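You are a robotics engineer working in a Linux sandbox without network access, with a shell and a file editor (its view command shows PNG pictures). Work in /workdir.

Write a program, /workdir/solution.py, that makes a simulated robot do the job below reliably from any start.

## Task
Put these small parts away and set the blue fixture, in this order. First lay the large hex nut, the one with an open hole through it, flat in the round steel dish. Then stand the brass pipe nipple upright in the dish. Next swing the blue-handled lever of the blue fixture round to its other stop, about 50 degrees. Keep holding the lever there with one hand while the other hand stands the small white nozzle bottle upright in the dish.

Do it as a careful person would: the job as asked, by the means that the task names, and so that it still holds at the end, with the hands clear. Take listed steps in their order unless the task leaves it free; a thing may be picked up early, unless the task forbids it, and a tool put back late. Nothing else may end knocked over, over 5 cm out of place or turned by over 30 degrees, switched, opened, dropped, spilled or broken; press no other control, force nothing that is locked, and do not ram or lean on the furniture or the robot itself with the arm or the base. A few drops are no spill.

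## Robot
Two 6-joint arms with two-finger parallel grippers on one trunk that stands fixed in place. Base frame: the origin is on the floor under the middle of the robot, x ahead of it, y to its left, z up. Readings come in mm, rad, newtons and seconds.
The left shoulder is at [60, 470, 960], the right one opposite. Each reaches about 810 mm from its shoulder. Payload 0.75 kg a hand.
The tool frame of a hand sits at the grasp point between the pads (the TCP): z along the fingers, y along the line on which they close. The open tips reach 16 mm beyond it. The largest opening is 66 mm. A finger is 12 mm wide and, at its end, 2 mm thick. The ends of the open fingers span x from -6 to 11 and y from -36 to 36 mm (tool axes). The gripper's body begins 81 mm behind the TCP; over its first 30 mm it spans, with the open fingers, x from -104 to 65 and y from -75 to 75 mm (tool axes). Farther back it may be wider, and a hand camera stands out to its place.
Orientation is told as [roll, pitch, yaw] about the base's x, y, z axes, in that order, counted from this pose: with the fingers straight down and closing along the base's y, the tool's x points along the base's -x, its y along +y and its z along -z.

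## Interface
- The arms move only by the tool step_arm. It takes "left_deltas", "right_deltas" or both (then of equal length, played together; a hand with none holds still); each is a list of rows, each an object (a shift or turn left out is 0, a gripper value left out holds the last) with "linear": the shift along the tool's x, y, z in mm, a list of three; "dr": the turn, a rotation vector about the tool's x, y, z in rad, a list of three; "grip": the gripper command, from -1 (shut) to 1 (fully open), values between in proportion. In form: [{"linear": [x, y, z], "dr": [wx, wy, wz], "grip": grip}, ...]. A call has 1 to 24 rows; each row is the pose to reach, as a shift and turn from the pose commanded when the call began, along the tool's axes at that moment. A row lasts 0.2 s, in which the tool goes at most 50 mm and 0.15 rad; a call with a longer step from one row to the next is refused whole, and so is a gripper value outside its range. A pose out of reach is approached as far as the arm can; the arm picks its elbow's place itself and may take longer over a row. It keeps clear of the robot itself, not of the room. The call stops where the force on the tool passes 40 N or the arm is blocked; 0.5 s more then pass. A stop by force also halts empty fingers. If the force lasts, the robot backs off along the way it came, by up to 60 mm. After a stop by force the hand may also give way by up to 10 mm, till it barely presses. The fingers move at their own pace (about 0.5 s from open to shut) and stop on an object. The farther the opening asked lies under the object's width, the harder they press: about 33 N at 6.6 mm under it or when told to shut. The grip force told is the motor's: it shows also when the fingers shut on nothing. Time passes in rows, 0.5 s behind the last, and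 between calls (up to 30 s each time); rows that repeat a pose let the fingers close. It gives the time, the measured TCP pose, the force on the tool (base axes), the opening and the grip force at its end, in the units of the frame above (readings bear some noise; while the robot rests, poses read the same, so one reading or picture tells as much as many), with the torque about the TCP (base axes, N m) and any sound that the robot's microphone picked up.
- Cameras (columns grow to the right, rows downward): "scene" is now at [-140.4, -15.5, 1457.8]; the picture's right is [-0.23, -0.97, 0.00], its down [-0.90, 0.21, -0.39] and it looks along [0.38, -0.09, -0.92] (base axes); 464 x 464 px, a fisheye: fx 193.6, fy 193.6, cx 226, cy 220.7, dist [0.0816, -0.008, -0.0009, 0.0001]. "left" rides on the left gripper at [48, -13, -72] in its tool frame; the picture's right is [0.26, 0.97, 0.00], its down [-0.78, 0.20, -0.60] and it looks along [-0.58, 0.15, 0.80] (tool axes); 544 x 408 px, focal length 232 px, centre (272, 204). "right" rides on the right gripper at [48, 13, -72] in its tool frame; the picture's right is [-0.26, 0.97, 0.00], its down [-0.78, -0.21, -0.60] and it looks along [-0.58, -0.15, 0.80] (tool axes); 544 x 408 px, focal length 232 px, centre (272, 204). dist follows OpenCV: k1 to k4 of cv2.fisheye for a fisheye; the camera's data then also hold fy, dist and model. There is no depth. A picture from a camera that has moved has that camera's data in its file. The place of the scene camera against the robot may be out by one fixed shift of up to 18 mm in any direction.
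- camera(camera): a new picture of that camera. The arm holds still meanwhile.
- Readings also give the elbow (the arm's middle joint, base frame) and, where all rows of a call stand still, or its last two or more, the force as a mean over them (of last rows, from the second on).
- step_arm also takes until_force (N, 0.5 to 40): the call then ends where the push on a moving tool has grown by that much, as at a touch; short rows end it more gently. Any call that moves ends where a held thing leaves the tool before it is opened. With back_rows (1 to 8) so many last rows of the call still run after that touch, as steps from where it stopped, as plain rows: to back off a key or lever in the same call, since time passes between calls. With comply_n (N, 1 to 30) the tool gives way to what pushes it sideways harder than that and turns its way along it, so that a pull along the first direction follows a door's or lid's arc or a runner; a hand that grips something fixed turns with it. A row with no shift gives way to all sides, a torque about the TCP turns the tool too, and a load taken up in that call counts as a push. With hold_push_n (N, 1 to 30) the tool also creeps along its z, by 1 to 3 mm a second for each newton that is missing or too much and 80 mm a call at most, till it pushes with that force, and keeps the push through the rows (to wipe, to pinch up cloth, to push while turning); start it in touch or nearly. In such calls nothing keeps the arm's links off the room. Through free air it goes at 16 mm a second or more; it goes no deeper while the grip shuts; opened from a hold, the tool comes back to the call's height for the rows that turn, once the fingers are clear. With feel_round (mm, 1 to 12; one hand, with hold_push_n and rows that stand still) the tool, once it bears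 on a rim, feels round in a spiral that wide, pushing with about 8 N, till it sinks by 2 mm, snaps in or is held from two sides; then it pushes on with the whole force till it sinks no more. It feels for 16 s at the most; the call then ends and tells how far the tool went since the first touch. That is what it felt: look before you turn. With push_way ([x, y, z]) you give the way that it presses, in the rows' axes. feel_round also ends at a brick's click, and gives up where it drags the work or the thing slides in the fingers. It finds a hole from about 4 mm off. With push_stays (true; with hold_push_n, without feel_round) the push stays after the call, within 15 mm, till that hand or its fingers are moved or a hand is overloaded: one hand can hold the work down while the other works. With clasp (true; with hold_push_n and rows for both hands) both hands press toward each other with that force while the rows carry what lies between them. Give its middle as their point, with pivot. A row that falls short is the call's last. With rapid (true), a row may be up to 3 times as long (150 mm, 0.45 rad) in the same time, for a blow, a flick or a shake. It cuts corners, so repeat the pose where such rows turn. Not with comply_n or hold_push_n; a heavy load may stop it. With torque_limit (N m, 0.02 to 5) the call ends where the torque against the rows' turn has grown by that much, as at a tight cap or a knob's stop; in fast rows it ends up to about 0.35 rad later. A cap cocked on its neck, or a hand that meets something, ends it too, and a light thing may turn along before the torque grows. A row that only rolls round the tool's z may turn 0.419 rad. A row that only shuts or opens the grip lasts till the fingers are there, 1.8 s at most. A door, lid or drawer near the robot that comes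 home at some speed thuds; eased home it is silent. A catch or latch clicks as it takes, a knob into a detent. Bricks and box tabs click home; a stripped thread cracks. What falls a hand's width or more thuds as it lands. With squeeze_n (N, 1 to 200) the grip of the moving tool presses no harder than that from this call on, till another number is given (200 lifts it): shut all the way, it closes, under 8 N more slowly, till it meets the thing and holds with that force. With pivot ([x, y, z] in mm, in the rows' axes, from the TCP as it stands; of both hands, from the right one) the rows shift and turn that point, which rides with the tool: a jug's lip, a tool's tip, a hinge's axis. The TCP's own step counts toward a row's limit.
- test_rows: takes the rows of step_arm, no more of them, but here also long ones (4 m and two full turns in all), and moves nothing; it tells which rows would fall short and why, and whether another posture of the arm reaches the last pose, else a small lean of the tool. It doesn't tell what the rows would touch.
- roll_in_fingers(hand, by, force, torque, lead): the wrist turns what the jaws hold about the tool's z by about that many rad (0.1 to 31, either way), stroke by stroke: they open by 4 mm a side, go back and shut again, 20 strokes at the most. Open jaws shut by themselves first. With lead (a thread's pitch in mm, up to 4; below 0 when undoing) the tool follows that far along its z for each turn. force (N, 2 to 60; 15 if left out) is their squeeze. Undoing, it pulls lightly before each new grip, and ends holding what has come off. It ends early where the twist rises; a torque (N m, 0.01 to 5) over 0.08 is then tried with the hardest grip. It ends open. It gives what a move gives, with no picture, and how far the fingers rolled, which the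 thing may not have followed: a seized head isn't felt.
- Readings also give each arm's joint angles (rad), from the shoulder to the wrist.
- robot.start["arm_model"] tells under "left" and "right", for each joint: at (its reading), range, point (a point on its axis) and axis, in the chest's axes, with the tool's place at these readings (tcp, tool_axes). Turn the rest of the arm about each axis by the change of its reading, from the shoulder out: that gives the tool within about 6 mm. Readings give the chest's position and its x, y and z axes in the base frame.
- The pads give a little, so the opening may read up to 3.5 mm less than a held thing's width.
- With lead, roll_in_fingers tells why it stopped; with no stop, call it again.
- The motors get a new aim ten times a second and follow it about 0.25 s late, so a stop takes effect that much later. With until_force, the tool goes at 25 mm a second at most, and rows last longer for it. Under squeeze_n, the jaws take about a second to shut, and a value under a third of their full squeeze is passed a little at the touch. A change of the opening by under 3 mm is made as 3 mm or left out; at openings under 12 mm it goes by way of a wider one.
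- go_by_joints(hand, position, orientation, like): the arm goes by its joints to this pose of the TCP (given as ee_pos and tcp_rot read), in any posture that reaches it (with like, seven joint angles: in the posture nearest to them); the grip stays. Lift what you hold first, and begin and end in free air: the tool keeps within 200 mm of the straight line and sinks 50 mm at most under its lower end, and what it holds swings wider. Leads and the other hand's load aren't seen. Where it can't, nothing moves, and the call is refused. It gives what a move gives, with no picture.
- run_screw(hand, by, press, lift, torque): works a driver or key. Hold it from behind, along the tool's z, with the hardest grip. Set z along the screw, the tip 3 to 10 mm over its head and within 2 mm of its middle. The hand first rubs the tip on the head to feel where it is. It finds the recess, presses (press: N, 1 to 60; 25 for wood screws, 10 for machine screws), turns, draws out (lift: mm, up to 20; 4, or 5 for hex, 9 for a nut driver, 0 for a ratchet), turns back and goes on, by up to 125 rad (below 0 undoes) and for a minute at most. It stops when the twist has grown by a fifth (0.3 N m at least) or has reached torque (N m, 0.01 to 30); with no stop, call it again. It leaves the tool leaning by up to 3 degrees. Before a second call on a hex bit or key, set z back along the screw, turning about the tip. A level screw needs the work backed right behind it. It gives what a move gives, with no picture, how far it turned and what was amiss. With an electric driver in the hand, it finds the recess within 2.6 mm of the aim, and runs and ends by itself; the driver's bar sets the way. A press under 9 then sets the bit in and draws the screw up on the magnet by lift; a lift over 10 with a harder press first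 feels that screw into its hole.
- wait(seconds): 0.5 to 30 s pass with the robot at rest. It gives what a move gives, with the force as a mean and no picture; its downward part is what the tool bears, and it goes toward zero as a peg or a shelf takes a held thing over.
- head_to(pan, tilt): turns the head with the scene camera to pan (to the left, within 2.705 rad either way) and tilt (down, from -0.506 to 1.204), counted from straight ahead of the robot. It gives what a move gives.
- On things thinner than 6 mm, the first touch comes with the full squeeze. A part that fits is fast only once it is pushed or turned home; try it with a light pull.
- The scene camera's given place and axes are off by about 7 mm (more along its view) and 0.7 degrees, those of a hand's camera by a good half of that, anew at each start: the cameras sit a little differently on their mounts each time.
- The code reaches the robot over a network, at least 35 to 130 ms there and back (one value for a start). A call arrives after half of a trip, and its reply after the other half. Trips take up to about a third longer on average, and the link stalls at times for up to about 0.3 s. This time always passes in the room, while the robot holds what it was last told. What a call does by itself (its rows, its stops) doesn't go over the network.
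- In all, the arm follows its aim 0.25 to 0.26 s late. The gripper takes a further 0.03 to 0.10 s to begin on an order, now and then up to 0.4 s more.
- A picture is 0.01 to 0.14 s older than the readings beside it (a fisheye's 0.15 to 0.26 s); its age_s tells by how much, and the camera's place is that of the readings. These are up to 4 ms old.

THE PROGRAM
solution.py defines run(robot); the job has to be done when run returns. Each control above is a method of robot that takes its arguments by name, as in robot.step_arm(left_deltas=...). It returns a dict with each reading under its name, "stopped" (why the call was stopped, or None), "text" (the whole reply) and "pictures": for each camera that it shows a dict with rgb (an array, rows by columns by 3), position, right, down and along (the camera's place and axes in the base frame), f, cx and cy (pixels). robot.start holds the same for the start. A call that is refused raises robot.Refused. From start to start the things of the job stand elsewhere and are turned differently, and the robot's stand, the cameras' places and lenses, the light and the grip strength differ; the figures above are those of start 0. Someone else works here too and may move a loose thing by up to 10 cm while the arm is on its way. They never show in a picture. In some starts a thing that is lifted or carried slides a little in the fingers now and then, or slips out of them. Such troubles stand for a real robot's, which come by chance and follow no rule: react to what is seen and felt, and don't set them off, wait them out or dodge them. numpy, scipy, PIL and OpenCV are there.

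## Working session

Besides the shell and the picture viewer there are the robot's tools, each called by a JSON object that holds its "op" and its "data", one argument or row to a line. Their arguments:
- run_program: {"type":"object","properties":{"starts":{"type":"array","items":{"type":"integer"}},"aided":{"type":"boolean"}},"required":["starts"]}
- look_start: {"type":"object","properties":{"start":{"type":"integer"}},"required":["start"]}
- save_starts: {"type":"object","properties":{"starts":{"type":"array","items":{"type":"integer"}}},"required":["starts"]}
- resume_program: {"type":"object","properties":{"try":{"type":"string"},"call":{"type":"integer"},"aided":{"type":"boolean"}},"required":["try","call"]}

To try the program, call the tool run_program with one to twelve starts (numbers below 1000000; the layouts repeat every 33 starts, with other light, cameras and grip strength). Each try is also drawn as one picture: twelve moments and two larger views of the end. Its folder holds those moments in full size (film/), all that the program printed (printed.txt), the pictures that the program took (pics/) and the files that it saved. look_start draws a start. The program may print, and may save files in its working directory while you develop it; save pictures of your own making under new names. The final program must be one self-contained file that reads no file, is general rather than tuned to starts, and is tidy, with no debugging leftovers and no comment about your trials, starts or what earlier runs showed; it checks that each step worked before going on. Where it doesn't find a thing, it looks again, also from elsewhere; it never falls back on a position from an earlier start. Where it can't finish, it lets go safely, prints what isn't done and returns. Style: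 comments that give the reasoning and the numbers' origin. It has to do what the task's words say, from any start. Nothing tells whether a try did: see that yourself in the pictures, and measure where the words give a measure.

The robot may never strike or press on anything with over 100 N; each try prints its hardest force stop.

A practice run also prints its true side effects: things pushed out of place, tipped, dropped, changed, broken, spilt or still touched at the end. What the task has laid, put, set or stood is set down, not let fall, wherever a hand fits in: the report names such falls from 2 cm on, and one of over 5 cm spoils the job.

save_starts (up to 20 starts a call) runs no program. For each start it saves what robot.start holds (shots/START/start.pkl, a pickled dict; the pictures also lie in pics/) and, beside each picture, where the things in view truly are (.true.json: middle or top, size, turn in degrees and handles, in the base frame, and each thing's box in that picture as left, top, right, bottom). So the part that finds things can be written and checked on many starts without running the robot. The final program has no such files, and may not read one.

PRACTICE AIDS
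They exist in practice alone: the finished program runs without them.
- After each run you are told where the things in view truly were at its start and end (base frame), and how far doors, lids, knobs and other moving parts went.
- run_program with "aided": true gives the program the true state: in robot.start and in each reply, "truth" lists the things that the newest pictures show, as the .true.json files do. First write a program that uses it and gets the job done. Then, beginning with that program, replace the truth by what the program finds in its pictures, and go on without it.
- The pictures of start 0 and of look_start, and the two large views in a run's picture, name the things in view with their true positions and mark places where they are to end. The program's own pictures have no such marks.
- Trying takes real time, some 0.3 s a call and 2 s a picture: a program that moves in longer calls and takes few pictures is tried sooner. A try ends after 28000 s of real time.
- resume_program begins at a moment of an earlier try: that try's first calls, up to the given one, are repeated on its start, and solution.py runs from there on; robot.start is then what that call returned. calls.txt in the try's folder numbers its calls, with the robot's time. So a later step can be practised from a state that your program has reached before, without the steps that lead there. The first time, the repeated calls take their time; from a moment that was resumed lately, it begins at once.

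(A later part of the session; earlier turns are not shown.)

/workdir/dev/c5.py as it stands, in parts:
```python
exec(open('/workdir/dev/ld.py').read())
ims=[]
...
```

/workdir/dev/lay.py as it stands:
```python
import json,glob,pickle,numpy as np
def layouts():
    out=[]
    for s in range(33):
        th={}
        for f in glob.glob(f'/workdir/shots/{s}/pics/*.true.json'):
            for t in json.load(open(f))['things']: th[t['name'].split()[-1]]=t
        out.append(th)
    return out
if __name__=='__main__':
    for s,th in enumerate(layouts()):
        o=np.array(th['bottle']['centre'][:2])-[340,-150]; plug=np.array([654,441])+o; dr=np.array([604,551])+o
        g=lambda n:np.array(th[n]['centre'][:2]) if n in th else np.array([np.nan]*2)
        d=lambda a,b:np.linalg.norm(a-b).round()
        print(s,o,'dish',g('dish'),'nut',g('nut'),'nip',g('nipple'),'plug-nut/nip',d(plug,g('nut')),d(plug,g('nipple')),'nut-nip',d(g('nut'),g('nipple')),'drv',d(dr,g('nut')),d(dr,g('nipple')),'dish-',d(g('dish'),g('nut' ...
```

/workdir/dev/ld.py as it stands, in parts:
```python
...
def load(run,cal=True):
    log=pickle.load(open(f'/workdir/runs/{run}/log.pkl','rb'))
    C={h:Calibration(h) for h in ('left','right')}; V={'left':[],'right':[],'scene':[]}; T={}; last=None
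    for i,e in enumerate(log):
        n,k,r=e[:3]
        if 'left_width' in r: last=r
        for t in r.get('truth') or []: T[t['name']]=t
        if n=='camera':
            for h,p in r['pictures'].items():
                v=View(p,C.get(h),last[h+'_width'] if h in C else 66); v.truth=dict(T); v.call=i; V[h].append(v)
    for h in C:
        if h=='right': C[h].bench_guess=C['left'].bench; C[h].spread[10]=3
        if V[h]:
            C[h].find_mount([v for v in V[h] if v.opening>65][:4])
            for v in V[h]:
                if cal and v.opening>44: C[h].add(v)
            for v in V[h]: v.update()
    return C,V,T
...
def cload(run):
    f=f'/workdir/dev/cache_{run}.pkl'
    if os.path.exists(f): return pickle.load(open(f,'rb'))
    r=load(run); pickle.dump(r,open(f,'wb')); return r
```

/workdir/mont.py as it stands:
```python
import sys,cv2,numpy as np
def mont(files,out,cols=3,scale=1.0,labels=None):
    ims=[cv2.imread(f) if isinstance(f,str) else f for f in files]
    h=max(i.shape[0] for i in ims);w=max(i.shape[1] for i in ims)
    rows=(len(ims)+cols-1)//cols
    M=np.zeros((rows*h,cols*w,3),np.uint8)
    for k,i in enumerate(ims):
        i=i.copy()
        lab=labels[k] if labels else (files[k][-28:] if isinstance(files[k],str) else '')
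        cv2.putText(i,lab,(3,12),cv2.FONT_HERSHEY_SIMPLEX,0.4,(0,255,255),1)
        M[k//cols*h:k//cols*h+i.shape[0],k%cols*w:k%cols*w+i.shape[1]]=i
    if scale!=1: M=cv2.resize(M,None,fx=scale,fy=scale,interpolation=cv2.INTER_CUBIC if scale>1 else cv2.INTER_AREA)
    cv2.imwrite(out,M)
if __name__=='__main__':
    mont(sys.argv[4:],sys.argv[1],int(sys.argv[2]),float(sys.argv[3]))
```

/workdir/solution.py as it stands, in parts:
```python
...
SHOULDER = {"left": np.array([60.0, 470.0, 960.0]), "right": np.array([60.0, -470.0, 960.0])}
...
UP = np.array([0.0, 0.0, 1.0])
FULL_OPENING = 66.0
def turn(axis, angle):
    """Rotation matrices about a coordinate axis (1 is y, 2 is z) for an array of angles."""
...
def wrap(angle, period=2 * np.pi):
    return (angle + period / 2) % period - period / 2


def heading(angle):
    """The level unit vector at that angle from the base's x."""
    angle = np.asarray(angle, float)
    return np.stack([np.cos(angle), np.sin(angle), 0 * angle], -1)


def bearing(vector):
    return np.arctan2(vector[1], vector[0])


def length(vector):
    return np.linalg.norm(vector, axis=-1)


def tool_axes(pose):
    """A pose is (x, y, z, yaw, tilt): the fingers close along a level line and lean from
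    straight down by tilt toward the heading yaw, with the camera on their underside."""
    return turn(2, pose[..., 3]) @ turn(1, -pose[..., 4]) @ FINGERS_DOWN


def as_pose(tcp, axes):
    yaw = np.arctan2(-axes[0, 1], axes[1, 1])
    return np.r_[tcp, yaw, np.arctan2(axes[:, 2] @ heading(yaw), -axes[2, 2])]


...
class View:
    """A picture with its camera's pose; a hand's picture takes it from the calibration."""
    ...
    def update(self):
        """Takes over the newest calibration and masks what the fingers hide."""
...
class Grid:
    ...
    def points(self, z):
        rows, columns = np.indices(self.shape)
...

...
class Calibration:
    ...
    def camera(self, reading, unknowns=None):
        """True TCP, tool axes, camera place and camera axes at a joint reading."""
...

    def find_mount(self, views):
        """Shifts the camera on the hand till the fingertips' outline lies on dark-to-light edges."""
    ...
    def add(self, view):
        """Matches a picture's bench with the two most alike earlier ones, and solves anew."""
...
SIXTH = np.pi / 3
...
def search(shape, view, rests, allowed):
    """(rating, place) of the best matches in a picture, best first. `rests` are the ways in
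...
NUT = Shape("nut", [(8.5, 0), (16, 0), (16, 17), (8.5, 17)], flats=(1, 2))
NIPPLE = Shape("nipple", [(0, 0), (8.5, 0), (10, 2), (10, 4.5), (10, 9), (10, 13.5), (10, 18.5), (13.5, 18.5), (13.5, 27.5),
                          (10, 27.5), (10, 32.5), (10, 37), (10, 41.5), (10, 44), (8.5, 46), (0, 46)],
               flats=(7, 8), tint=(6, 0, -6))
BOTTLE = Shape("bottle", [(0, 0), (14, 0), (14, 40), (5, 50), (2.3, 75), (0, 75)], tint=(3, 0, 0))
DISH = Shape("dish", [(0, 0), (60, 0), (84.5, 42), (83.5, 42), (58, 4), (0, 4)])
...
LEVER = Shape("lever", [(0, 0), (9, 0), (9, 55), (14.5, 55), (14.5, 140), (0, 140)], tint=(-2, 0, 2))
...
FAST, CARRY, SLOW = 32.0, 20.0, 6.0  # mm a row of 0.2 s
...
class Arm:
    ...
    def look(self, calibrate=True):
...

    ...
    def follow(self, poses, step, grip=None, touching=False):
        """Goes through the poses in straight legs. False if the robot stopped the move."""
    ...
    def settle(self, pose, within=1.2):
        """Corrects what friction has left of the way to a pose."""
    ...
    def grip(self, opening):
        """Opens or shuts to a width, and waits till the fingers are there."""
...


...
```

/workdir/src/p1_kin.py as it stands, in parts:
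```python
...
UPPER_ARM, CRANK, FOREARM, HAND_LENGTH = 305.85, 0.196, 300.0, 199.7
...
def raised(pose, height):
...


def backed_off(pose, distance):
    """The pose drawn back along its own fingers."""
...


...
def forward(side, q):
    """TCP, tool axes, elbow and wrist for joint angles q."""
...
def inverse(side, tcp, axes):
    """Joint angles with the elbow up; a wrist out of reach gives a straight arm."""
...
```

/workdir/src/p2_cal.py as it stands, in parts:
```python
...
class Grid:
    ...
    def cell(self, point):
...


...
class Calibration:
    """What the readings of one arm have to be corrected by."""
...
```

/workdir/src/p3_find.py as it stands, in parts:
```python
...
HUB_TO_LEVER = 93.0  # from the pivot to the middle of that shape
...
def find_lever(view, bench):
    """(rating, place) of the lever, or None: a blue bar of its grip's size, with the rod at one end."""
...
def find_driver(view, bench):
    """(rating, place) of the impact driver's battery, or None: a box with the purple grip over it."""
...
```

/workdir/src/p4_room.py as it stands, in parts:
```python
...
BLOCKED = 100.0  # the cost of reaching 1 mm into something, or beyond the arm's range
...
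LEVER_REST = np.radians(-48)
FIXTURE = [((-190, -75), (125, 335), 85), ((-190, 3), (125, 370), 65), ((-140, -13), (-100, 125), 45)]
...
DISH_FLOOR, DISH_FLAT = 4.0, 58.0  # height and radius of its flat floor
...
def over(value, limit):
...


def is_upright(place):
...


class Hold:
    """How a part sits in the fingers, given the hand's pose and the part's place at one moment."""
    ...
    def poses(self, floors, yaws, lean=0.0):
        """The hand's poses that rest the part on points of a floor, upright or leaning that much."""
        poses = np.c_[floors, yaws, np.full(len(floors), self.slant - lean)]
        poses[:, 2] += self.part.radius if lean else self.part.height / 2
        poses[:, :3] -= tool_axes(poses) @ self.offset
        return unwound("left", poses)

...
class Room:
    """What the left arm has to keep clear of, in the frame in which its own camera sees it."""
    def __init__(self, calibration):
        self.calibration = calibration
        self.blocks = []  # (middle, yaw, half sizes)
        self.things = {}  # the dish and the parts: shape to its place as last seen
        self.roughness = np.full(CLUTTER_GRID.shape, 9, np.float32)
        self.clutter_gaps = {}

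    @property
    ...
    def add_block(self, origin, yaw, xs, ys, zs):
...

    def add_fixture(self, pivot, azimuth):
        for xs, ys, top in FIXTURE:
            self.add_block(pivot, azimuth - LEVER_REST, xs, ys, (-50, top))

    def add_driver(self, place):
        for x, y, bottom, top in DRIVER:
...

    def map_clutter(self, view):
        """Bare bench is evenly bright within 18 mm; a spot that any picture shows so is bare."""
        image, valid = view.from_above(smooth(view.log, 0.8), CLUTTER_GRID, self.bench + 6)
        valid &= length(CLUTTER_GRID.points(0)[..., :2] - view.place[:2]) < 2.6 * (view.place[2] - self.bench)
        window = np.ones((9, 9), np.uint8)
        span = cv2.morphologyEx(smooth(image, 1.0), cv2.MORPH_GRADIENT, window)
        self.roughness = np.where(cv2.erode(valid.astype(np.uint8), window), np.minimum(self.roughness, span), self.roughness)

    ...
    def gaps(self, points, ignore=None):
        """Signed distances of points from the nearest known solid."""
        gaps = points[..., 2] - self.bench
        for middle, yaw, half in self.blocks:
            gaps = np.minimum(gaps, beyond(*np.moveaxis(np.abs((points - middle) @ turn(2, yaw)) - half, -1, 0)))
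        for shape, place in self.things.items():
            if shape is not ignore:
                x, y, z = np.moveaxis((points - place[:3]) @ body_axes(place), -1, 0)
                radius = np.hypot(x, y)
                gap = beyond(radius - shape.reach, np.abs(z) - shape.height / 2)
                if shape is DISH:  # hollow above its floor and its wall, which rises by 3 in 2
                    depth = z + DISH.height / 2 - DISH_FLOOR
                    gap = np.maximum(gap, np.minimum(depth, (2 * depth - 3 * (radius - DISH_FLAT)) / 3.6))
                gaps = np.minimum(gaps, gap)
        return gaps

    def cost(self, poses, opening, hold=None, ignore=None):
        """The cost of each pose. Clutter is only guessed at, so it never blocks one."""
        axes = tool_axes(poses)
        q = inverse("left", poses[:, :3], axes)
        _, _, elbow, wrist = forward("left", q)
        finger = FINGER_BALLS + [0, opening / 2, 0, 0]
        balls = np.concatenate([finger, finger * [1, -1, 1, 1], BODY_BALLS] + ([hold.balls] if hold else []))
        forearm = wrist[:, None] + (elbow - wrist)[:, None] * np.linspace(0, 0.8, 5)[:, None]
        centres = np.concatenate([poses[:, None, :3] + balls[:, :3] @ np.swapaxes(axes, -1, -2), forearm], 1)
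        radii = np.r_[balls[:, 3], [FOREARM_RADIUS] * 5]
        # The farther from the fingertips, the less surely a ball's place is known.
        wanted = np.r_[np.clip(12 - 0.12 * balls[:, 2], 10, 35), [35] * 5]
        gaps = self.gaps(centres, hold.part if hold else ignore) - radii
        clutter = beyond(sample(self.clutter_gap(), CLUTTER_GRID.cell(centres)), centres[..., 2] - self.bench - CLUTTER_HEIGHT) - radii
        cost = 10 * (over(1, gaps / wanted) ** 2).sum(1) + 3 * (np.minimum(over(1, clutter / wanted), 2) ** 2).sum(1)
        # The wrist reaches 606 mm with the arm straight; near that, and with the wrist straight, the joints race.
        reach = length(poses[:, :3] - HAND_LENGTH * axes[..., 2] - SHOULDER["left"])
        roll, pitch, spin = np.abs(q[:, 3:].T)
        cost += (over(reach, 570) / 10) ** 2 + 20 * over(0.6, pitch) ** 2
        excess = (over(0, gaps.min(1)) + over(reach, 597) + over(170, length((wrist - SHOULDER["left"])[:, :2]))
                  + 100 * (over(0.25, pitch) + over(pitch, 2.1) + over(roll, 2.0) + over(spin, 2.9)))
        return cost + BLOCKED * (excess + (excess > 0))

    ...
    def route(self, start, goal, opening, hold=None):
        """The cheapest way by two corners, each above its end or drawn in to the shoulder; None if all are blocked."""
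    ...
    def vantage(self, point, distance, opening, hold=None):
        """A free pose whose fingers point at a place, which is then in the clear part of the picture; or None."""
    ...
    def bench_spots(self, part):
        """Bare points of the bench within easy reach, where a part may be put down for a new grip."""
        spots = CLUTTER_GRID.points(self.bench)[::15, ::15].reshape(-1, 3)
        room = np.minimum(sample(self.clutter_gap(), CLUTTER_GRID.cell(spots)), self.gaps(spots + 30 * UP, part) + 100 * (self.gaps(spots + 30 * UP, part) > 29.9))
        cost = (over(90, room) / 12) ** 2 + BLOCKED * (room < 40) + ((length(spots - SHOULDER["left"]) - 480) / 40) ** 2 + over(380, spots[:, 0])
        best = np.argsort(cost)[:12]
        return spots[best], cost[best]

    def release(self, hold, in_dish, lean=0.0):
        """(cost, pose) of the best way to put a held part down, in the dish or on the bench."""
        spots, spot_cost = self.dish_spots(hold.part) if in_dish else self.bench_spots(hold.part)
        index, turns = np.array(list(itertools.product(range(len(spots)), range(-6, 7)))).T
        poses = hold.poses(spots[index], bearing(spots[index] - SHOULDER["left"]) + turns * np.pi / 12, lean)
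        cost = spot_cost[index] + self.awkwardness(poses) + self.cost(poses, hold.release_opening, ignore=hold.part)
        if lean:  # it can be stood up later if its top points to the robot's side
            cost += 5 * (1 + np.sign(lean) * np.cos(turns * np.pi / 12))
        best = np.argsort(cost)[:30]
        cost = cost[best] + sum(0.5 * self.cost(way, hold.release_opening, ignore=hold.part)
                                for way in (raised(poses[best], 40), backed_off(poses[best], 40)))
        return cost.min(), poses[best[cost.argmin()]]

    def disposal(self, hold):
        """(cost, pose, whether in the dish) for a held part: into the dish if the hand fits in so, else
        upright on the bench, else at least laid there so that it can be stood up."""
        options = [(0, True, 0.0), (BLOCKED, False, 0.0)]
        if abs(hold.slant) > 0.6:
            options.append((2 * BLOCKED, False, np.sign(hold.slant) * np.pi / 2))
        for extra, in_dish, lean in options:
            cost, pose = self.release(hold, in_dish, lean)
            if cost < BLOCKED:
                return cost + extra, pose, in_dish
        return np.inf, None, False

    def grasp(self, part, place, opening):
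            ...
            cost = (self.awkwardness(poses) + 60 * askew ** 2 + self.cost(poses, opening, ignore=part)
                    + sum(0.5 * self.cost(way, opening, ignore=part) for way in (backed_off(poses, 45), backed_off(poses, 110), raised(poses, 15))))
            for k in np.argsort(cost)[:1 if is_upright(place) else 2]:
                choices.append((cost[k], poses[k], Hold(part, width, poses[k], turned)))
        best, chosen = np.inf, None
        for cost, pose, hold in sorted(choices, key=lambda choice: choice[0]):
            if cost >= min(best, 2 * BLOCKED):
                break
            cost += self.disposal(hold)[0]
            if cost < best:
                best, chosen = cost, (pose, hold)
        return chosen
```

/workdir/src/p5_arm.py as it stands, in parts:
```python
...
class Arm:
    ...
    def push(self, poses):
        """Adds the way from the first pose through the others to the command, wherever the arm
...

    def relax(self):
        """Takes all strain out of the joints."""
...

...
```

```bash
cd /workdir; python3 - <<'E'
s=open('src/p4_room.py').read()
s=s.replace('''        """Signed distances of points from the nearest known solid."""
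        gaps = points[..., 2] - self.bench
''','''        """Signed distances of points from the nearest known thing on the bench."""
        gaps = np.full(points.shape[:-1], np.inf)
''')
s=s.replace("gaps = self.gaps(centres, hold.part if hold else ignore) - radii","gaps = np.minimum(self.gaps(centres, ignore), centres[..., 2] - self.bench) - radii")
s=s.replace("self.gaps(spots + 30 * UP, part) + 100 * (self.gaps(spots + 30 * UP, part) > 29.9))","self.gaps(spots + 15 * UP, part))")
s=s.replace('''        self.clutter_gaps = {}
''','''        self.ledges = []  # the blocks that a part can rest on
''')
s=s.replace('''            self.add_block(pivot, azimuth - LEVER_REST, xs, ys, (-50, top))
''','''            self.add_block(pivot, azimuth - LEVER_REST, xs, ys, (-50, top))
        self.ledges = self.blocks[-len(FIXTURE):][:2]
''')
s=s.replace('''    def map_clutter(self''','''    def floors(self):
        """(height, test for points) of the levels on which a thing may rest."""
        def on(middle, yaw, half):
            # The right arm has measured the fixture, and the arms' frames differ by up to 30 mm.
            return lambda points: (np.abs((points - middle) @ turn(2, yaw)) < half + 30)[..., :2].all(-1)

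        bench = (np.array([570.0, 200.0, 0.0]), 0.0, np.array([300.0, 470.0, 0.0]))  # as far as the hand can reach
        return [(self.bench, on(*bench))] + [(block[0][2] + block[2][2], on(*block)) for block in self.ledges]

    def in_dish(self, place, margin=0.0):
        return DISH in self.things and length((place - self.things[DISH])[:2]) < DISH_FLAT + margin

    def map_clutter(self''')
s=s.replace('''        """(cost, pose) of the best way to put a held part down, in the dish or on the bench."""''','''        """(cost, spot, yaw) of the best way to put a held part down, in the dish or on the bench."""''')
s=s.replace('''        return cost.min(), poses[best[cost.argmin()]]
''','''        best = best[cost.argmin()]
        return cost.min(), spots[index[best]], poses[best, 3]
''')
s=s.replace('''        """(cost, pose, whether in the dish) for a held part: into the dish if the hand fits in so, else
        upright on the bench, else at least laid there so that it can be stood up."""''','''        """(cost, spot, yaw, lean) for a held part: into the dish if the hand fits in so, else upright
        on the bench, else at least laid there so that it can be stood up. None if nothing will do."""''')
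s=s.replace('''            cost, pose = self.release(hold, in_dish, lean)
            if cost < BLOCKED:
                return cost + extra, pose, in_dish
        return np.inf, None, False
''','''            cost, spot, yaw = self.release(hold, in_dish, lean)
            if cost < BLOCKED:
                return cost + extra, spot, yaw, lean
        return None
''')
s=s.replace('''            cost += self.disposal(hold)[0]
            if cost < best:
                best, chosen = cost, (pose, hold)
''','''            disposal = self.disposal(hold)
            if disposal and cost + disposal[0] < best:
                best, chosen = cost + disposal[0], (pose, hold)
''')
s=s.replace('''        poses = np.c_[floors, yaws, np.full(len(floors), self.slant - lean)]
        poses[:, 2] += self.part.radius if lean else self.part.height / 2
        poses[:, :3] -= tool_axes(poses) @ self.offset
''','''        poses = np.concatenate([floors, np.stack(np.broadcast_arrays(yaws, self.slant - lean), -1)], -1)
        poses[..., 2] += self.part.radius if lean else self.part.height / 2
        poses[..., :3] -= tool_axes(poses) @ self.offset
''')
open('src/p4_room.py','w').write(s)
E
cat > src/p6_job.py <<'E'
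# --------------------------------------------------------------------------------------
# The job. The left hand moves the parts and the right hand works the lever.
# --------------------------------------------------------------------------------------

# A sweep of the left camera over the bench, with the hand 160 mm or more above it. The first
# poses keep near the robot; the others are taken only as far as the room then allows.
NEAR_SWEEP = np.array([[270, 390, 1100, -0.5, 0.1], [300, 280, 1090, -0.5, 0.25], [390, 270, 1060, -0.2, 0.55],
                       [400, 370, 1040, 0.1, 0.8], [400, 420, 1050, 0.55, 1.1]])
FAR_SWEEP = np.array([[480, 290, 1060, 0.9, 1.1], [520, 290, 1040, 0.3, 0.7]])
# The same for the right camera, over the end of the bench on that side.
LEVER_SWEEP = np.array([[480, -300, 1120, -0.6, 0], [480, -420, 1120, -0.6, 0], [540, -200, 1120, -0.6, 0.0]])
# Poses, counted from the lever's pivot, from which the right camera sees bare bench.
BENCH_LOOKS = np.array([[65, 80, 194, 1.0, 0.2], [95, 140, 164, 1.0, 0.25], [85, 60, 174, 0.6, 0.15]])
LEVER_GRIP, LEVER_WIDTH = 120.0, 28.0  # where the blue grip's middle is from the pivot, and its thickness
SWING = np.radians(50)
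SURE, LIKELY = 0.48, 0.3  # from near by, the true thing rates over 0.55 and others under 0.42
ATTEMPTS = 7


class Setback(Exception):
    """Something did not go as planned."""


def leeway(shape, place, shift):
    """How far each number of a place may be off, if its position is off by about that much."""
    if is_upright(place):
        return [shift, shift, shift / 2, 0, 0, 0.12 * (len(shape.spins) > 1)]
    return [shift, shift, shift / 2, 0.1, 0.08, 0]


class Job:
    def __init__(self, robot):
        self.left, self.right = Arm(robot, "left"), Arm(robot, "right")
        self.room = Room(self.left.calibration)
        self.overview = []  # the pictures of the first sweep
        self.hold = None  # what the left hand carries
        self.lost = {}  # where a thing was last known to be, while it is missing
        self.set_down = []  # the parts that the hand has put in the dish
        self.lever = None  # its place as last seen by the right camera
        self.lever_rest = None

    # ---- Looking round

    def survey(self):
        """Calibrates both arms and finds the dish and what stands in the way."""
        arm, calibration = self.left, self.left.calibration
        # Drawing back first keeps the hand away from the tall things on the bench's left.
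        way = [np.r_[min(arm.pose[0], 300), arm.pose[1:3], 0, 0]]
        for pose in NEAR_SWEEP:
            if not arm.follow(way + [pose], FAST, FULL_OPENING):
                raise Setback("the left arm is blocked")
            way = []
            self.overview.append(arm.look())
        calibration.find_mount(self.overview)
        for view in self.overview:
            calibration.add(view)
        if not calibration.matches:
            raise Setback("the bench can't be made out")
        self.note_driver(self.overview[2:])
        for pose in FAR_SWEEP:
            if self.room.route(arm.pose, pose, arm.opening):
                self.travel(pose)
                self.overview.append(arm.look())
                calibration.add(self.overview[-1])
        self.room.blocks = []
        self.note_driver(self.overview[2:])
        for view in self.overview:
            self.room.map_clutter(view)
        self.find_fixture()
        self.find(DISH)

    def note_driver(self, views):
        found = [match for match in (find_driver(view, self.room.bench) for view in views) if match]
        rating, place = max(found, key=lambda match: match[0], default=(0, None))
        if rating > LIKELY:
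            self.room.add_driver(place)

    def find_fixture(self):
        """Finds the lever, and with it the fixture; leaves the right hand waiting above the lever."""
        arm, calibration = self.right, self.right.calibration
        calibration.bench_guess, calibration.spread[-1] = self.room.bench, 2.0  # it is the same bench
        views = []
        for pose in LEVER_SWEEP:
            arm.follow([pose], FAST, FULL_OPENING)
            views.append(arm.look())
            rating, self.lever = find_lever(views[-1], calibration.bench) or (0, None)
            if rating > SURE:
                break
        else:
            raise Setback("the lever can't be found")
        for pose in BENCH_LOOKS:
            arm.follow([pose + np.r_[self.pivot, 0, 0]], FAST)
            views.append(arm.look())
        calibration.find_mount(views)
        for view in views[-len(BENCH_LOOKS):]:
            calibration.add(view)
        views[-len(BENCH_LOOKS) - 1].update()
        self.lever = (find_lever(views[-len(BENCH_LOOKS) - 1], calibration.bench) or (0, self.lever))[1]
        self.sight_lever(150, 10)
        self.lever_rest = self.lever[3]
        self.room.add_fixture(self.pivot, self.lever_rest)

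    def look_at(self, point, distance):
        """A picture of a place from about that distance, or None if the hand can't get near."""
        pose = self.room.vantage(point, distance, self.left.opening, self.hold)
        if pose is None or self.room.route(self.left.pose, pose, self.left.opening, self.hold) is None:
            return None
        self.travel(pose)
        view = self.left.look()
        if not self.hold:
            self.room.map_clutter(view)
        return view

    def best_match(self, shape, view, rests, within):
        """(rating, place) of the best match that lies within some distance of the camera."""
        found = [match for height, on_floor in self.room.floors()[:1 if shape is DISH else None]
                 for match in search(shape, view, rests(height), lambda p: on_floor(p) & (length(p - view.place) < within))]
        return max(found, key=lambda match: match[0], default=(0, None))

    def haunts(self, shape):
        """Places to look for a thing: where it was, where the first sweep hints at it, then everywhere."""
        last = self.room.things.pop(shape, self.lost.get(shape))
        if last is not None:
            self.lost[shape] = last
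            yield last[:3]
            # It may have been moved by up to 100 mm, or have rolled as far.
            yield from last[:3] + 90 * heading(bearing(SHOULDER["left"] - last[:3]) + np.array([0, 2, -2]) * SIXTH)
        hints = sorted((self.best_match(shape, view, shape.upright, 800) for view in self.overview), key=lambda match: -match[0])
        yield from (place[:3] for rating, place in hints if rating > LIKELY - 0.05)
        yield from (middle + half[2] * UP for middle, _, half in self.room.ledges)
        for k, x in enumerate((330, 480, 630, 760)):
            yield from (np.array([x, y, self.room.bench]) for y in range(-50, 560, 150)[::(-1) ** k])

    def find(self, shape):
        """Looks about until a picture from near by shows the thing plainly, and notes its place."""
        visited = []
        for aim in self.haunts(shape):
            # A promising match off to the side is looked at squarely before it is believed.
            while aim is not None and all(length((aim - other)[:2]) > 35 for other in visited):
                visited.append(aim)
                view = self.look_at(aim, 170 if shape is DISH else 130)
                if view is None:
                    break
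                rating, place = self.best_match(shape, view, shape.upright, 420)
                if rating < SURE and shape is not DISH:
                    rating, place = max((rating, place), self.best_match(shape, view, shape.lying, 330), key=lambda match: match[0])
                if rating > SURE and length((place[:3] - aim)[:2]) < 70:
                    self.note(shape, place)
                    return
                aim = place[:3] if rating > LIKELY else None
        raise Setback(f"the {shape.name} can't be found")

    def note(self, shape, place):
        """Takes over a thing's new place; what stands in the dish goes along with it."""
        old = self.room.things.get(shape, self.lost.get(shape))
        if shape is DISH and old is not None:
            for part in self.set_down:
                if part in self.room.things:
                    self.room.things[part][:3] += (place - old)[:3]
        self.room.things[shape] = place

    def track(self, shape, views, shift, needed=SURE):
        """Measures a thing again near its known place. False if it is not to be seen there."""
        place = self.room.things[shape]
        place, rating = refine(shape, views, place, leeway(shape, place, shift))
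        if rating > needed:
            self.note(shape, place)
        return rating > needed

    # ---- Moving the parts

    def move(self, way, step):
        """Moves the left hand, and makes sure that it got there and still has what it carried."""
        arrived = self.left.follow(way, step)
        if self.hold and self.left.opening < self.hold.width - 7:
            part, self.lost[self.hold.part], self.hold = self.hold.part, self.hold.place(self.left.pose), None
            self.lost[part][2] = self.room.bench + part.radius
            raise Setback(f"the {part.name} slipped out of the fingers")
        if not arrived:
            raise Setback("the left arm was stopped")

    def travel(self, goal):
        way = self.room.route(self.left.pose, goal, self.left.opening, self.hold)
        if way is None:
            raise Setback("there is no free way for the left hand")
        self.move(way, CARRY if self.hold else FAST)

    def pick_up(self, part):
        arm, opening = self.left, 2 * part.reach + 20
        planned = self.room.things[part]
        grasp = self.room.grasp(part, planned, opening)
        if grasp is None:
            raise Setback(f"the hand can't get at the {part.name}")
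        first, hold = grasp
        self.travel(backed_off(first, 110))
        arm.grip(opening)
        # The part is measured anew from ever nearer, so that the arm's errors drop out.
        views = []
        for distance, step, shift in ((45, CARRY, 6), (0, SLOW, 3), (0, SLOW, 2)):
            views.append(arm.look())
            if not self.track(part, views[-2:], shift, SURE - 0.08):
                raise Setback(f"the {part.name} is not where it was")
            place = self.room.things[part]
            pose = first + np.r_[0, 0, 0, (place - planned)[[3, 5]].sum(), 0]
            pose[:3] = place[:3] - tool_axes(pose) @ hold.offset
            if length((arm.pose - pose)[:3]) > 8:
                self.move([backed_off(pose, distance + 25), backed_off(pose, distance)], step)
        # Sideways the fingers centre the part themselves; the pads are 12 mm wide.
        if arm.settle(pose) > 5:
            raise Setback(f"the hand did not get to the {part.name}")
        arm.grip(0, part.squeeze)
        if not hold.width - 5 < arm.opening < 2 * part.reach + 3:
            raise Setback(f"the fingers missed the {part.name}")
        self.hold = Hold(part, arm.opening, arm.pose, self.room.things.pop(part))
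        if part in self.set_down:
            self.set_down.remove(part)
        self.move([raised(pose, 18)], SLOW)
        self.measure_hold(arm.look())

    def measure_hold(self, view):
        """Sees how the part sits in the fingers now, for it may have slid or turned."""
        hold, pose = self.hold, as_pose(view.tcp, view.tool)
        place, rating = refine(hold.part, [view], hold.place(pose), [3, 3, 3, 0, 0.1, 0.12 * (len(hold.part.spins) > 1)])
        if rating > LIKELY:
            self.hold = Hold(hold.part, hold.width, pose, place)

    def hover(self, spot, yaw, lean):
        """Brings the part 14 mm above a spot, measuring the dish and the hold on the way down.
        Returns the pose that sets it down, or None if the plan no longer holds."""
        in_dish = self.room.in_dish(spot)
        for height, shift in ((55, 8), (14, 3)):
            goal = raised(self.hold.poses(spot, yaw, lean), height)
            if height > DISH.height:
                self.travel(goal)
            else:
                self.move([goal], SLOW)
            view = self.left.look()
            self.measure_hold(view)
            if in_dish:
                before = self.room.things[DISH]
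                if self.track(DISH, [view], shift, SURE - 0.08):
                    spot = spot + (self.room.things[DISH] - before)[:3]
                elif height > DISH.height:
                    self.find(DISH)
                    return None
            pose = self.hold.poses(spot, yaw, lean)
            if self.room.cost(pose[None], self.hold.release_opening)[0] > BLOCKED:
                return None
        return pose

    def put_down(self):
        """Sets the held part down, in the dish if the grip allows, and draws back."""
        arm, part = self.left, self.hold.part
        for _ in range(4):
            disposal = self.room.disposal(self.hold)
            if disposal is None:
                raise Setback(f"there is no room to put the {part.name} down")
            pose = self.hover(*disposal[1:])
            if pose is not None:
                break
        else:
            raise Setback(f"the {part.name} can't be brought to its place")
        self.lower(pose)
        self.let_go()
        if self.room.in_dish(disposal[1]):
            self.set_down.append(part)

    def lower(self, pose):
        """Goes down till the part rests. The force reading is mostly friction, but the arm is soft
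        (about 1 N a mm), so a touch shows as the hand staying behind its command."""
        arm = self.left
        self.move([raised(pose, -1)], SLOW)
        for _ in range(5):
            before = arm.pose
            if not arm.push([before, raised(before, -3)]) or before[2] - arm.pose[2] < 1.2:
                break
        arm.relax()

    def let_go(self):
        arm, hold, self.hold = self.left, self.hold, None
        pose = arm.pose
        self.room.things[hold.part] = hold.place(pose)
        arm.grip(hold.release_opening)
        self.move([backed_off(pose, 36)], SLOW)
        self.move([backed_off(pose, 100)], CARRY)

    def is_put_away(self, part):
        place = self.room.things.get(part)
        return part in self.set_down and place is not None and is_upright(place) and self.room.in_dish(place, 2 - part.radius)

    def check_dish(self):
        """Looks whether all that was put in the dish rests there as it should."""
        self.left.grip(FULL_OPENING)
        view = self.left.look()
        if not self.track(DISH, [view], 6):
            self.find(DISH)
        for part in self.set_down:
            if part in self.room.things:
                self.room.things[part][4] = 0  # the question is whether it is upright
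            if part not in self.room.things or not self.track(part, [view], 4):
                self.find(part)

    def back_out(self):
        """After a setback: frees the hand and lifts it, without letting anything fall."""
        arm = self.left
        arm.relax()
        if not self.hold:
            arm.grip(max(arm.opening, 50))
        low = over(self.room.bench + 90, arm.pose[2]) > 0 or self.room.cost(arm.pose[None], arm.opening)[0] > BLOCKED / 4
        if low:
            arm.follow([backed_off(arm.pose, 50)], SLOW)

    def put_away(self, *parts):
        """Sees to it that these parts rest upright in the dish, in this order."""
        trouble = None
        for _ in range(ATTEMPTS):
            try:
                if not self.hold:
                    part = next(part for part in parts if not self.is_put_away(part))
                    self.find(part)
                    self.pick_up(part)
                self.put_down()
                self.check_dish()
                if all(map(self.is_put_away, parts)):
                    return
            except Setback as setback:
                trouble = setback
                self.back_out()
        raise Setback(trouble or "it would not stay upright in the dish")

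    # ---- The lever

    @property
    def pivot(self):
        return self.lever[:3] - HUB_TO_LEVER * heading(self.lever[3])

    def lever_pose(self, azimuth):
        """The right hand's pose across the blue grip when the lever points that way."""
        pose = np.r_[self.pivot + LEVER_GRIP * heading(azimuth), azimuth, 0.15]
        pose[:3] -= tool_axes(pose)[:, 2] * 3  # a little short, so that the pads span the grip's thickest line
        return pose

    def sight_lever(self, distance, shift):
        """Measures the lever from straight behind its grasp."""
        self.right.follow([backed_off(self.lever_pose(self.lever[3]), distance)], CARRY)
        view = self.right.look()
        place, rating = refine(LEVER, [view], self.lever, [shift, shift, shift / 2, 0.04, 0, 0])
        if rating < SURE:
            rating, place = find_lever(view, self.right.calibration.bench) or (0, None)
        if rating < SURE:
            raise Setback("the lever can't be seen")
        self.lever = place

    def take_lever(self):
        arm = self.right
        for _ in range(3):
            arm.grip(LEVER_WIDTH + 24)
            self.sight_lever(120, 6)
            self.sight_lever(55, 4)
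            pose = self.lever_pose(self.lever[3])
            if arm.follow([pose], SLOW) and arm.settle(pose) < 6:
                arm.grip(0, 25)
                if abs(arm.opening - LEVER_WIDTH) < 5:
                    return
        raise Setback("the lever can't be gripped")

    def swing_lever(self):
        """Turns the lever to its other stop and leaves the hand holding it there."""
        arm = self.right
        self.take_lever()
        start = self.lever[3]
        gripped_at = bearing(arm.pose[:3] - self.pivot)

        def azimuth():
            return start + wrap(bearing(arm.pose[:3] - self.pivot) - gripped_at)

        def arc(a, b):
            return [self.lever_pose(angle) for angle in np.linspace(a, b, 2 + int(abs(b - a) / 0.08))]

        # Seen from above it turns counter-clockwise, toward the bench. The last part goes in steps
        # of 3 degrees (6 mm), until the hand falls behind: that presses on the stop with under 10 N.
        for _ in range(3):
            if arm.follow(arc(azimuth(), self.lever_rest + SWING - 0.14)[1:], SLOW):
                break
        for _ in range(9):
            before = azimuth()
            if not arm.push(arc(before, before + 0.05)):
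                arm.follow(arc(azimuth(), azimuth() + 0.04)[1:], SLOW)
            if azimuth() - before < 0.015 and azimuth() - self.lever_rest > SWING - 0.1:
                break
        else:
            raise Setback("the lever did not come to its stop")
        if abs(arm.opening - LEVER_WIDTH) > 5:
            raise Setback("the lever slipped out of the fingers")
        # A light push of 3 mm stays, to hold it against the stop.
        self.lever = np.r_[self.pivot + HUB_TO_LEVER * heading(azimuth()), azimuth(), self.lever[4:]]
        arm.relax()
        arm.push(arc(self.lever[3], self.lever[3] + 0.025))

    def leave_lever(self):
        """Lets the lever go and looks whether it has stayed at its stop."""
        self.right.relax()
        self.right.grip(LEVER_WIDTH + 24)
        self.right.follow([backed_off(self.right.pose, 36)], SLOW)
        self.sight_lever(120, 4)
        if self.lever[3] - self.lever_rest < SWING - 0.1:
            raise Setback("the lever has not stayed at its stop")

    # ---- The end

    def stand_clear(self):
        """Leaves both hands empty and above the bench; a part still held is first set down."""
        if self.hold:
            _, spot, yaw = self.room.release(self.hold, False, np.pi / 2 * np.round(self.hold.slant / 2))
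            pose = self.hold.poses(spot, yaw, np.pi / 2 * np.round(self.hold.slant / 2))
            self.travel(raised(pose, 14))
            self.lower(pose)
            self.let_go()
        if self.right.opening < LEVER_WIDTH + 5:
            self.leave_lever()


def run(robot):
    job = Job(robot)
    steps = [("finding the things", job.survey),
             ("laying the nut in the dish", lambda: job.put_away(NUT)),
             ("standing the nipple in the dish", lambda: job.put_away(NUT, NIPPLE)),
             ("swinging the lever", job.swing_lever),
             ("standing the bottle in the dish", lambda: job.put_away(NUT, NIPPLE, BOTTLE)),
             ("letting go of the lever", job.leave_lever)]
    for number, (_, step) in enumerate(steps):
        try:
            step()
        except (Setback, robot.Refused) as trouble:
            print(f"Stopped because {trouble}. Not done: {', '.join(name for name, _ in steps[number:])}.")
            break
    else:
        print("The nut, the nipple and the bottle are in the dish, and the lever is at its other stop.")
    try:
        job.stand_clear()
    except (Setback, robot.Refused) as trouble:
        print(f"The hands could not be cleared because {trouble}.")
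E
cat > dev/rec.py <<'E'


# ---- development only: records every call
import pickle as _pickle, time as _time, traceback as _tb
np.set_printoptions(precision=1, suppress=True, linewidth=200)
class _Rec:
    def __init__(s,robot):
        s._r=robot; s.start=robot.start; s.Refused=robot.Refused; s.log=[('start',None,s._cl(robot.start))]; s.truth={}; s.t=0; s.txt=open('trace.txt','w')
        s._t(robot.start)
    def _t(s,r):
        for t in r.get('truth') or []: s.truth[t['name'].split()[-1]]=t
        s.t=r.get('t',s.t)
    def _cl(s,r):
        o={k:v for k,v in dict(r).items() if k!='pictures'}
        o['pictures']={c:dict(p) for c,p in (r.get('pictures') or {}).items()}
        return o
    def say(s,*a): print('%d t%.0f'%(len(s.log)-1,s.t),*a,file=s.txt,flush=True)
    def __getattr__(s,n):
        f=getattr(s._r,n)
        def g(**k):
            r=f(**k); s.log.append((n,k,s._cl(r))); s._t(r)
            if r.get('stopped'): s.say('STOP',r['stopped'][:150]); print('STOP',len(s.log)-1,r['stopped'][:70])
            if r.get('sound'): s.say('SOUND',r['sound'])
            return r
        return g
def _pl(p): return '-' if p is None else '[%.1f %.1f %.1f | '%tuple(p[:3])+' '.join('%.0f'%np.degrees(a) for a in p[3:])+']'
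def _tr(shape):
    t=REC.truth.get(shape.name if shape.name!='lever' else 'arm')
    return 'true %s y%s t%s %s'%(t['centre'],t.get('yaw',''),t.get('tilt',''),t.get('now','')) if t else ''
def _wrap(owner,name,after):
    f=owner[name] if isinstance(owner,dict) else getattr(owner,name)
    def g(*a,**k):
        r=f(*a,**k); after(r,*a,**k); return r
    if isinstance(owner,dict): owner[name]=g
    else: setattr(owner,name,g)
import sys as _sys
_refine=refine
def refine(shape,views,place,spread):
    r=_refine(shape,views,place,spread); who=_sys._getframe(1).f_code.co_name
    if who not in('search','find_lever'):
        REC.say(' ',who,shape.name,'%.2f'%r[1],_pl(r[0]),'d',(r[0]-place)[:3],_tr(shape)); REC.fits.append((len(REC.log)-1,shape.name,r[0],r[1],views[-1].place,views[-1].axes))
    return r
def _bm(r,job,shape,view,rests,within):
    if within<800:
        REC.say('  match',shape.name,rests.__name__,'%.2f'%r[0],_pl(r[1]),_tr(shape))
        if r[1] is not None: REC.fits.append((len(REC.log)-1,shape.name,r[1],r[0],view.place,view.axes))
_wrap(Job,'best_match',_bm)
_wrap(Job,'look_at',lambda r,j,p,d:REC.say('look_at',p[:3],_pl(j.left.pose) if r else None))
_wrap(Job,'survey',lambda r,j:REC.say('SURVEY',*[(a.side,a.calibration.unknowns[:6]*57.3,round(a.calibration.bench,1),a.calibration.mount-a.calibration.nominal_place,[len(m[1]) for m in a.calibration.matches]) for a in(j.left,j.right)]))
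_wrap(globals(),'find_driver',lambda r,*a:REC.say('  driver',r and('%.2f'%r[0],_pl(r[1]))))
_wrap(Room,'grasp',lambda r,room,part,place,o:REC.say('GRASP',part.name,r and(_pl(r[0]),r[1].width,'cost %.1f'%room.cost(r[0][None],o,ignore=part)[0],'disp %.1f'%room.disposal(r[1])[0])))
_wrap(Arm,'settle',lambda r,a,p,*k:REC.say('  settle',a.side,'%.1f'%r,(a.pose-p)[:3]@tool_axes(p),'lead',a.lead*1000))
_wrap(Arm,'grip',lambda r,a,o,*k:REC.say('  grip',a.side,'%.0f'%o,'->',a.opening,REC.log[-1][2][a.side+'_gripper_force']))
_wrap(Arm,'push',lambda r,a,p:REC.say('  push',(a.pose-p[0])[:3],_pl(a.pose),REC.log[-1][2][a.side+'_force']))
_wrap(Job,'move',lambda r,j,way,step:REC.say('  move',_pl(way[-1]),'err',(j.left.pose-way[-1])[:3],'w',j.left.opening))
_wrap(Job,'measure_hold',lambda r,j,v:REC.say('  hold',j.hold.offset,'slant %.1f'%np.degrees(j.hold.slant)))
_wrap(Job,'hover',lambda r,j,*a:REC.say('HOVER',_pl(r),r is not None and 'cost %.1f'%j.room.cost(r[None],j.hold.release_opening)[0]))
_wrap(Job,'swing_lever',lambda r,j:REC.say('SWUNG %.1f'%np.degrees(j.lever[3]-j.lever_rest)))
_si=Setback.__init__
def _sb(s,*a): _si(s,*a); REC.say('SETBACK',*a); print('SETBACK',len(REC.log)-1,*a)
Setback.__init__=_sb
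_run=run
def run(robot):
    global REC
    REC=_Rec(robot); REC.fits=[]; t0=_time.process_time()
    try: _run(REC)
    except Exception: print(_tb.format_exc()[-1200:])
    finally:
        print('cpu %.0f'%(_time.process_time()-t0),'calls',len(REC.log),'t',REC.t)
        _pickle.dump(REC.log,open('log.pkl','wb')); _pickle.dump(REC.fits,open('fits.pkl','wb')); REC.txt.close()
E
cat > dev/mk.sh <<'E'
cd /workdir; cat src/p*.py > solution.py; [ "$1" = final ] || cat dev/rec.py >> solution.py; python3 -c "import ast;ast.parse(open('solution.py').read())"
E
sh dev/mk.sh; rm dev/cache_*.pkl dev/sfm_*.pkl
python3 - <<'E'
s=open('/workdir/dev/ld.py').read()
s=s.replace("v=View(p,C.get(h),last[h+'_width'] if h in C else 66);","if h not in C: continue\n                v=View(p,C[h],last[h+'_width']);")
open('/workdir/dev/ld.py','w').write(s)
E
cat > dev/d1.py <<'E'
exec(open('/workdir/dev/ld.py').read())
exec(open('/workdir/dev/lay.py').read().split("if __name__")[0])
for run in ('007_start8','007_start18','007_start23'):
    C,V,T=cload(run); b=C['left'].bench
    print(run,[(round(r[0],2),r[1][:2].round()) for r in [find_driver(v,b) for v in V['left'][2:7]] if r])
E
python3 dev/d1.py
```

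```text
007_start8 [(np.float64(0.12), array([475., 437.])), (np.float64(0.5), array([613., 515.])), (np.float64(0.47), array([613., 515.])), (np.float64(0.62), array([611., 520.])), (np.float64(0.17), array([524., 426.]))]
007_start18 [(np.float64(0.19), array([852., 277.])), (np.float64(0.49), array([619., 653.])), (np.float64(0.54), array([615., 656.])), (np.float64(0.23), array([514., 492.]))]
007_start23 [(np.float64(0.18), array([571., 533.])), (np.float64(0.13), array([486., 471.])), (np.float64(0.48), array([674., 593.])), (np.float64(0.58), array([673., 597.])), (np.float64(0.17), array([547., 406.]))]
```

```bash
cd /workdir; cat > dev/d2.py <<'E'
exec(open('/workdir/dev/ld.py').read())
exec(open('/workdir/dev/lay.py').read().split("if __name__")[0])
pl=lambda p:'[%.0f %.0f %.0f %.0f %.0f]'%(*p[:3],*np.degrees(p[3:]))
for s,th in enumerate(layouts()):
    if 'nut' not in th or 'nipple' not in th: continue
    if len(sys.argv)>1 and str(s) not in sys.argv[1:]: continue
    o=np.r_[np.array(th['bottle']['centre'][:2])-[340,-150],0]
    R=Room(Calibration('left')); R.roughness[:]=0
    cv2.circle(R.roughness,CLUTTER_GRID.cell(np.array([654,441,0])+o).astype(int).tolist(),14,9,-1)
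    R.add_driver(np.r_[np.array([613,547,901])+o,0,0,np.radians(-22)]); R.add_fixture(np.array([475,-350,896])+o,LEVER_REST)
    for sh in (DISH,NUT,NIPPLE,BOTTLE): R.things[sh]=np.r_[th[sh.name]['centre'],0,0,np.radians(th[sh.name]['yaw'])+ (SIXTH/2)].astype(float)
    at=np.array([400,300,1040,0,0.3]); t0=time.time(); out=[]
    for part in (NUT,NIPPLE,BOTTLE):
        op=2*part.reach+20
        v=R.vantage(R.things[part],130,66); 
        w0=v is not None and R.route(at,v,66) is not None
        g=R.grasp(part,R.things[part],op)
        if g is None: out.append(part.name+' NOGRASP'); continue
        pose,hold=g; c=R.cost(pose[None],op,ignore=part)[0]
        w1=R.route(v,backed_off(pose,110),66) is not None
        R.things.pop(part)
        d=R.disposal(hold); p=hold.poses(*d[1:])
        w2=R.route(raised(pose,18),raised(p,55),hold.width,hold)
        R.things[part]=hold.place(p); at=backed_off(p,100)
        out.append('%s%s %s w%d c%.0f d%.0f %s'%(part.name[:3],'' if w0 and w1 and w2 else ' NOWAY%d%d%d'%(w0,w1,bool(w2)),'%.0f/%.0f'%(np.degrees(pose[3]),np.degrees(pose[4])),hold.width,c,d[0],'' if not w2 else 'h%.0f'%(max(w[2] for w in w2)-p[2])))
    print(s,' | '.join(out),'%.0fs'%(time.time()-t0),flush=True)
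E
timeout 550 python3 dev/d2.py
```

```text
0 nut -23/17 w32 c6 d5 h55 | nip -14/11 w20 c0 d1 h55 | bot -60/40 w28 c2 d6 h98 3s
1 nut -6/23 w32 c6 d5 h55 | nip -21/29 w20 c0 d2 h55 | bot -60/52 w28 c4 d15 h98 3s
2 nut 17/23 w32 c6 d5 h64 | nip -2/11 w20 c0 d0 h55 | bot -60/34 w28 c0 d1 h124 3s
3 nut -28/23 w32 c10 d5 h55 | nip -16/29 w20 c0 d2 h55 | bot -60/52 w28 c4 d15 h124 3s
4 nut -42/0 w32 c5 d5 h80 | nip 3/23 w20 c0 d2 h64 | bot -60/23 w28 c0 d3 h123 3s
7 nut -32/-6 w32 c5 d5 h55 | nip 2/40 w20 c0 d3 h80 | bot -60/52 w28 c4 d15 h98 3s
8 nut -33/0 w32 c5 d5 h55 | nip 24/52 w20 c1 d5 h80 | bot -60/52 w28 c4 d15 h124 4s
9 nut -27/17 w32 c6 d5 h55 | nip -5/11 w20 c0 d1 h55 | bot -60/34 w28 c0 d4 h124 3s
10 nut -25/0 w32 c5 d5 h55 | nip -6/11 w20 c0 d1 h55 | bot -60/34 w28 c0 d4 h124 4s
11 nut -5/0 w32 c5 d5 h55 | nip -25/46 w20 c0 d2 h105 | bot -60/46 w28 c0 d5 h124 3s
12 nut -35/40 w32 c7 d18 h80 | nipple NOGRASP | bot -60/52 w28 c4 d7 h189 3s
13 nut -33/6 w32 c6 d6 h55 | nip -4/52 w20 c2 d6 h205 | bot -60/23 w28 c0 d13 h123 3s
14 nut 9/-6 w32 c5 d5 h55 | nip 42/46 w20 c1 d3 h55 | bot -60/34 w28 c0 d4 h124 3s
16 nut 3/29 w32 c7 d6 h64 | nip 33/52 w20 c0 d3 h64 | bot -60/52 w28 c4 d10 h189 3s
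18 nut -4/6 w32 c6 d5 h55 | nip 42/52 w20 c7 d5 h145 | bot -60/23 w28 c0 d3 h123 3s
19 nut 8/34 w32 c11 d9 h55 | nip 11/34 w20 c0 d1 h80 | bot -60/46 w28 c0 d5 h124 2s
20 nut -6/23 w32 c7 d5 h104 | nip 2/11 w20 c0 d0 h55 | bot -60/23 w28 c0 d0 h123 2s
21 nut 3/-6 w32 c5 d5 h55 | nip -13/40 w20 c0 d3 h80 | bot -60/34 w28 c0 d4 h124 3s
22 nut -28/0 w32 c5 d5 h64 | nip -14/34 w20 c0 d2 h55 | bot -60/34 w28 c0 d4 h124 3s
23 nut -5/11 w32 c6 d5 h55 | nip -11/29 w20 c0 d2 h80 | bot -60/40 w28 c0 d6 h98 2s
24 nut -9/17 w32 c6 d5 h55 | nip -5/11 w20 c0 d1 h55 | bot -60/40 w28 c2 d6 h98 3s
26 nut -18/11 w32 c6 d5 h55 | nip -10/11 w20 c0 d1 h55 | bot -60/40 w28 c2 d6 h98 3s
27 nut 21/11 w32 c6 d5 h55 | nip 13/34 w20 c0 d2 h80 | bot -60/23 w28 c0 d3 h123 2s
28 nut 31/29 w32 c9 d6 h55 | nip 26/46 w20 c6 d2 h80 | bot -60/52 w28 c4 d11 h149 3s
29 nut 14/0 w32 c5 d5 h55 | nip -11/17 w20 c0 d1 h55 | bot -60/23 w28 c0 d3 h123 3s
30 nut 11/17 w32 c6 d5 h80 | nip 3/40 w20 c0 d3 h55 | bot -60/34 w28 c0 d4 h98 3s
31 nut -38/-6 w32 c5 d5 h55 | nip -8/57 w20 c6 d8 h205 | bot -60/40 w28 c2 d6 h98 3s
32 nut 1/11 w32 c6 d5 h64 | nip -10/11 w20 c0 d1 h55 | bot -60/23 w28 c0 d3 h123 3s
```

```bash
cd /workdir; cat > dev/d3.py <<'E'
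exec(open('/workdir/dev/ld.py').read())
exec(open('/workdir/dev/lay.py').read().split("if __name__")[0])
for s in (12,31,13,8,17):
  th=layouts()[s]; o=np.r_[np.array(th['bottle']['centre'][:2])-[340,-150],0]
  R=Room(Calibration('left')); R.roughness[:]=0
  R.add_driver(np.r_[np.array([613,547,901])+o,0,0,np.radians(-22)])
  c=np.array(th['nipple']['centre'],float)
  print(s,c)
  res=[]
  for yaw in range(-20,80,3):
   for tilt in range(30,82,3):
    for tip in (9,13):
     for roll in (0,):
      p=np.r_[c+[0,0,16],np.radians([yaw,tilt])]; A=tool_axes(p); p[:3]-=A@[3,0,tip]
      q=inverse('left',p[:3],A); _,_,el,wr=forward('left',q)
      f=FINGER_BALLS+[0,18,0,0]; balls=np.concatenate([f,f*[1,-1,1,1],BODY_BALLS])
      C=np.r_[p[:3]+balls[:,:3]@A.T,wr+(el-wr)*np.linspace(0,.8,5)[:,None]]; r=np.r_[balls[:,3],[42]*5]
      g=R.gaps(C)-r; b=(C[:,2]-880-r).min(); reach=length(p[:3]-HAND_LENGTH*A[:,2]-SHOULDER['left'])
      res.append((min(g.min(),b,(604-reach)*2),yaw,tilt,tip,round(g.min(),1),g.argmin(),round(b,1),round(reach),round(q[4],2)))
  for r in sorted(res)[::-1][:5]: print('  ',np.array(r))
E
python3 dev/d3.py; ls runs/005_start12/pics | head -30
```

```text
12 [774. 453. 903.]
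   [  4.3  31.   48.   13.    4.3  29.   32.6 597.    1. ]
   [  3.   31.   48.    9.    3.   29.   29.9 599.    1. ]
   [  2.7  28.   48.   13.    2.7  29.   32.6 592.    0.9]
   [  2.6  28.   48.    9.    2.6  29.   29.9 594.    0.9]
   [  2.4  34.   48.   13.    5.6  29.   32.6 603.    1.1]
31 [819. 389. 903.]
   [ 26.5   7.   60.   13.   60.1  29.   26.5 591.    0.5]
   [ 26.5   4.   60.   13.   58.9  29.   26.5 588.    0.5]
   [ 26.5   1.   60.   13.   58.5  29.   26.5 586.    0.4]
   [ 26.5  -2.   60.   13.   57.7  34.   26.5 585.    0.4]
   [ 26.5  -5.   60.   13.   50.5  35.   26.5 585.    0.4]
13 [797. 445. 903.]
   [ 32.5  10.   51.   13.   90.9  29.   32.5 586.    0.6]
   [ 32.5   7.   51.   13.   87.4  29.   32.5 584.    0.6]
   [ 32.5   4.   51.   13.   84.3  29.   32.5 583.    0.6]
   [ 32.5   1.   51.   13.   81.7  29.   32.5 582.    0.6]
   [ 32.5  -2.   51.   13.   79.7  29.   32.5 582.    0.6]
8 [750. 387. 903.]
   [ 32.4  34.   54.   13.   34.9  33.   32.4 583.    1. ]
   [ 32.   37.   57.   13.   40.9  33.   32.  586.    1. ]
   [ 32.   34.   57.   13.   37.8  33.   32.  578.    0.9]
   [ 32.   31.   57.   13.   33.2  29.   32.  571.    0.9]
   [ 32.   31.   54.   13.   32.   29.   32.4 577.    0.9]
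17 [809. 433. 903.]
   [ 32.4   4.   54.   13.   59.9  29.   32.4 588.    0.6]
   [ 32.4   1.   54.   13.   59.1  29.   32.4 586.    0.5]
   [ 32.4  -2.   54.   13.   56.9  35.   32.4 586.    0.5]
   [ 32.4  -5.   54.   13.   49.2  35.   32.4 586.    0.5]
   [ 32.4  -8.   54.   13.   41.4  35.   32.4 587.    0.5]
000_left.json
000_left.png
000_right.json
000_right.png
000_scene.json
000_scene.png
003_left.json
003_left.png
006_left.json
006_left.png
008_left.json
008_left.png
010_left.json
010_left.png
013_left.json
013_left.png
015_right.json
015_right.png
018_right.json
018_right.png
020_right.json
020_right.png
022_right.json
022_right.png
024_scene.json
024_scene.png
```

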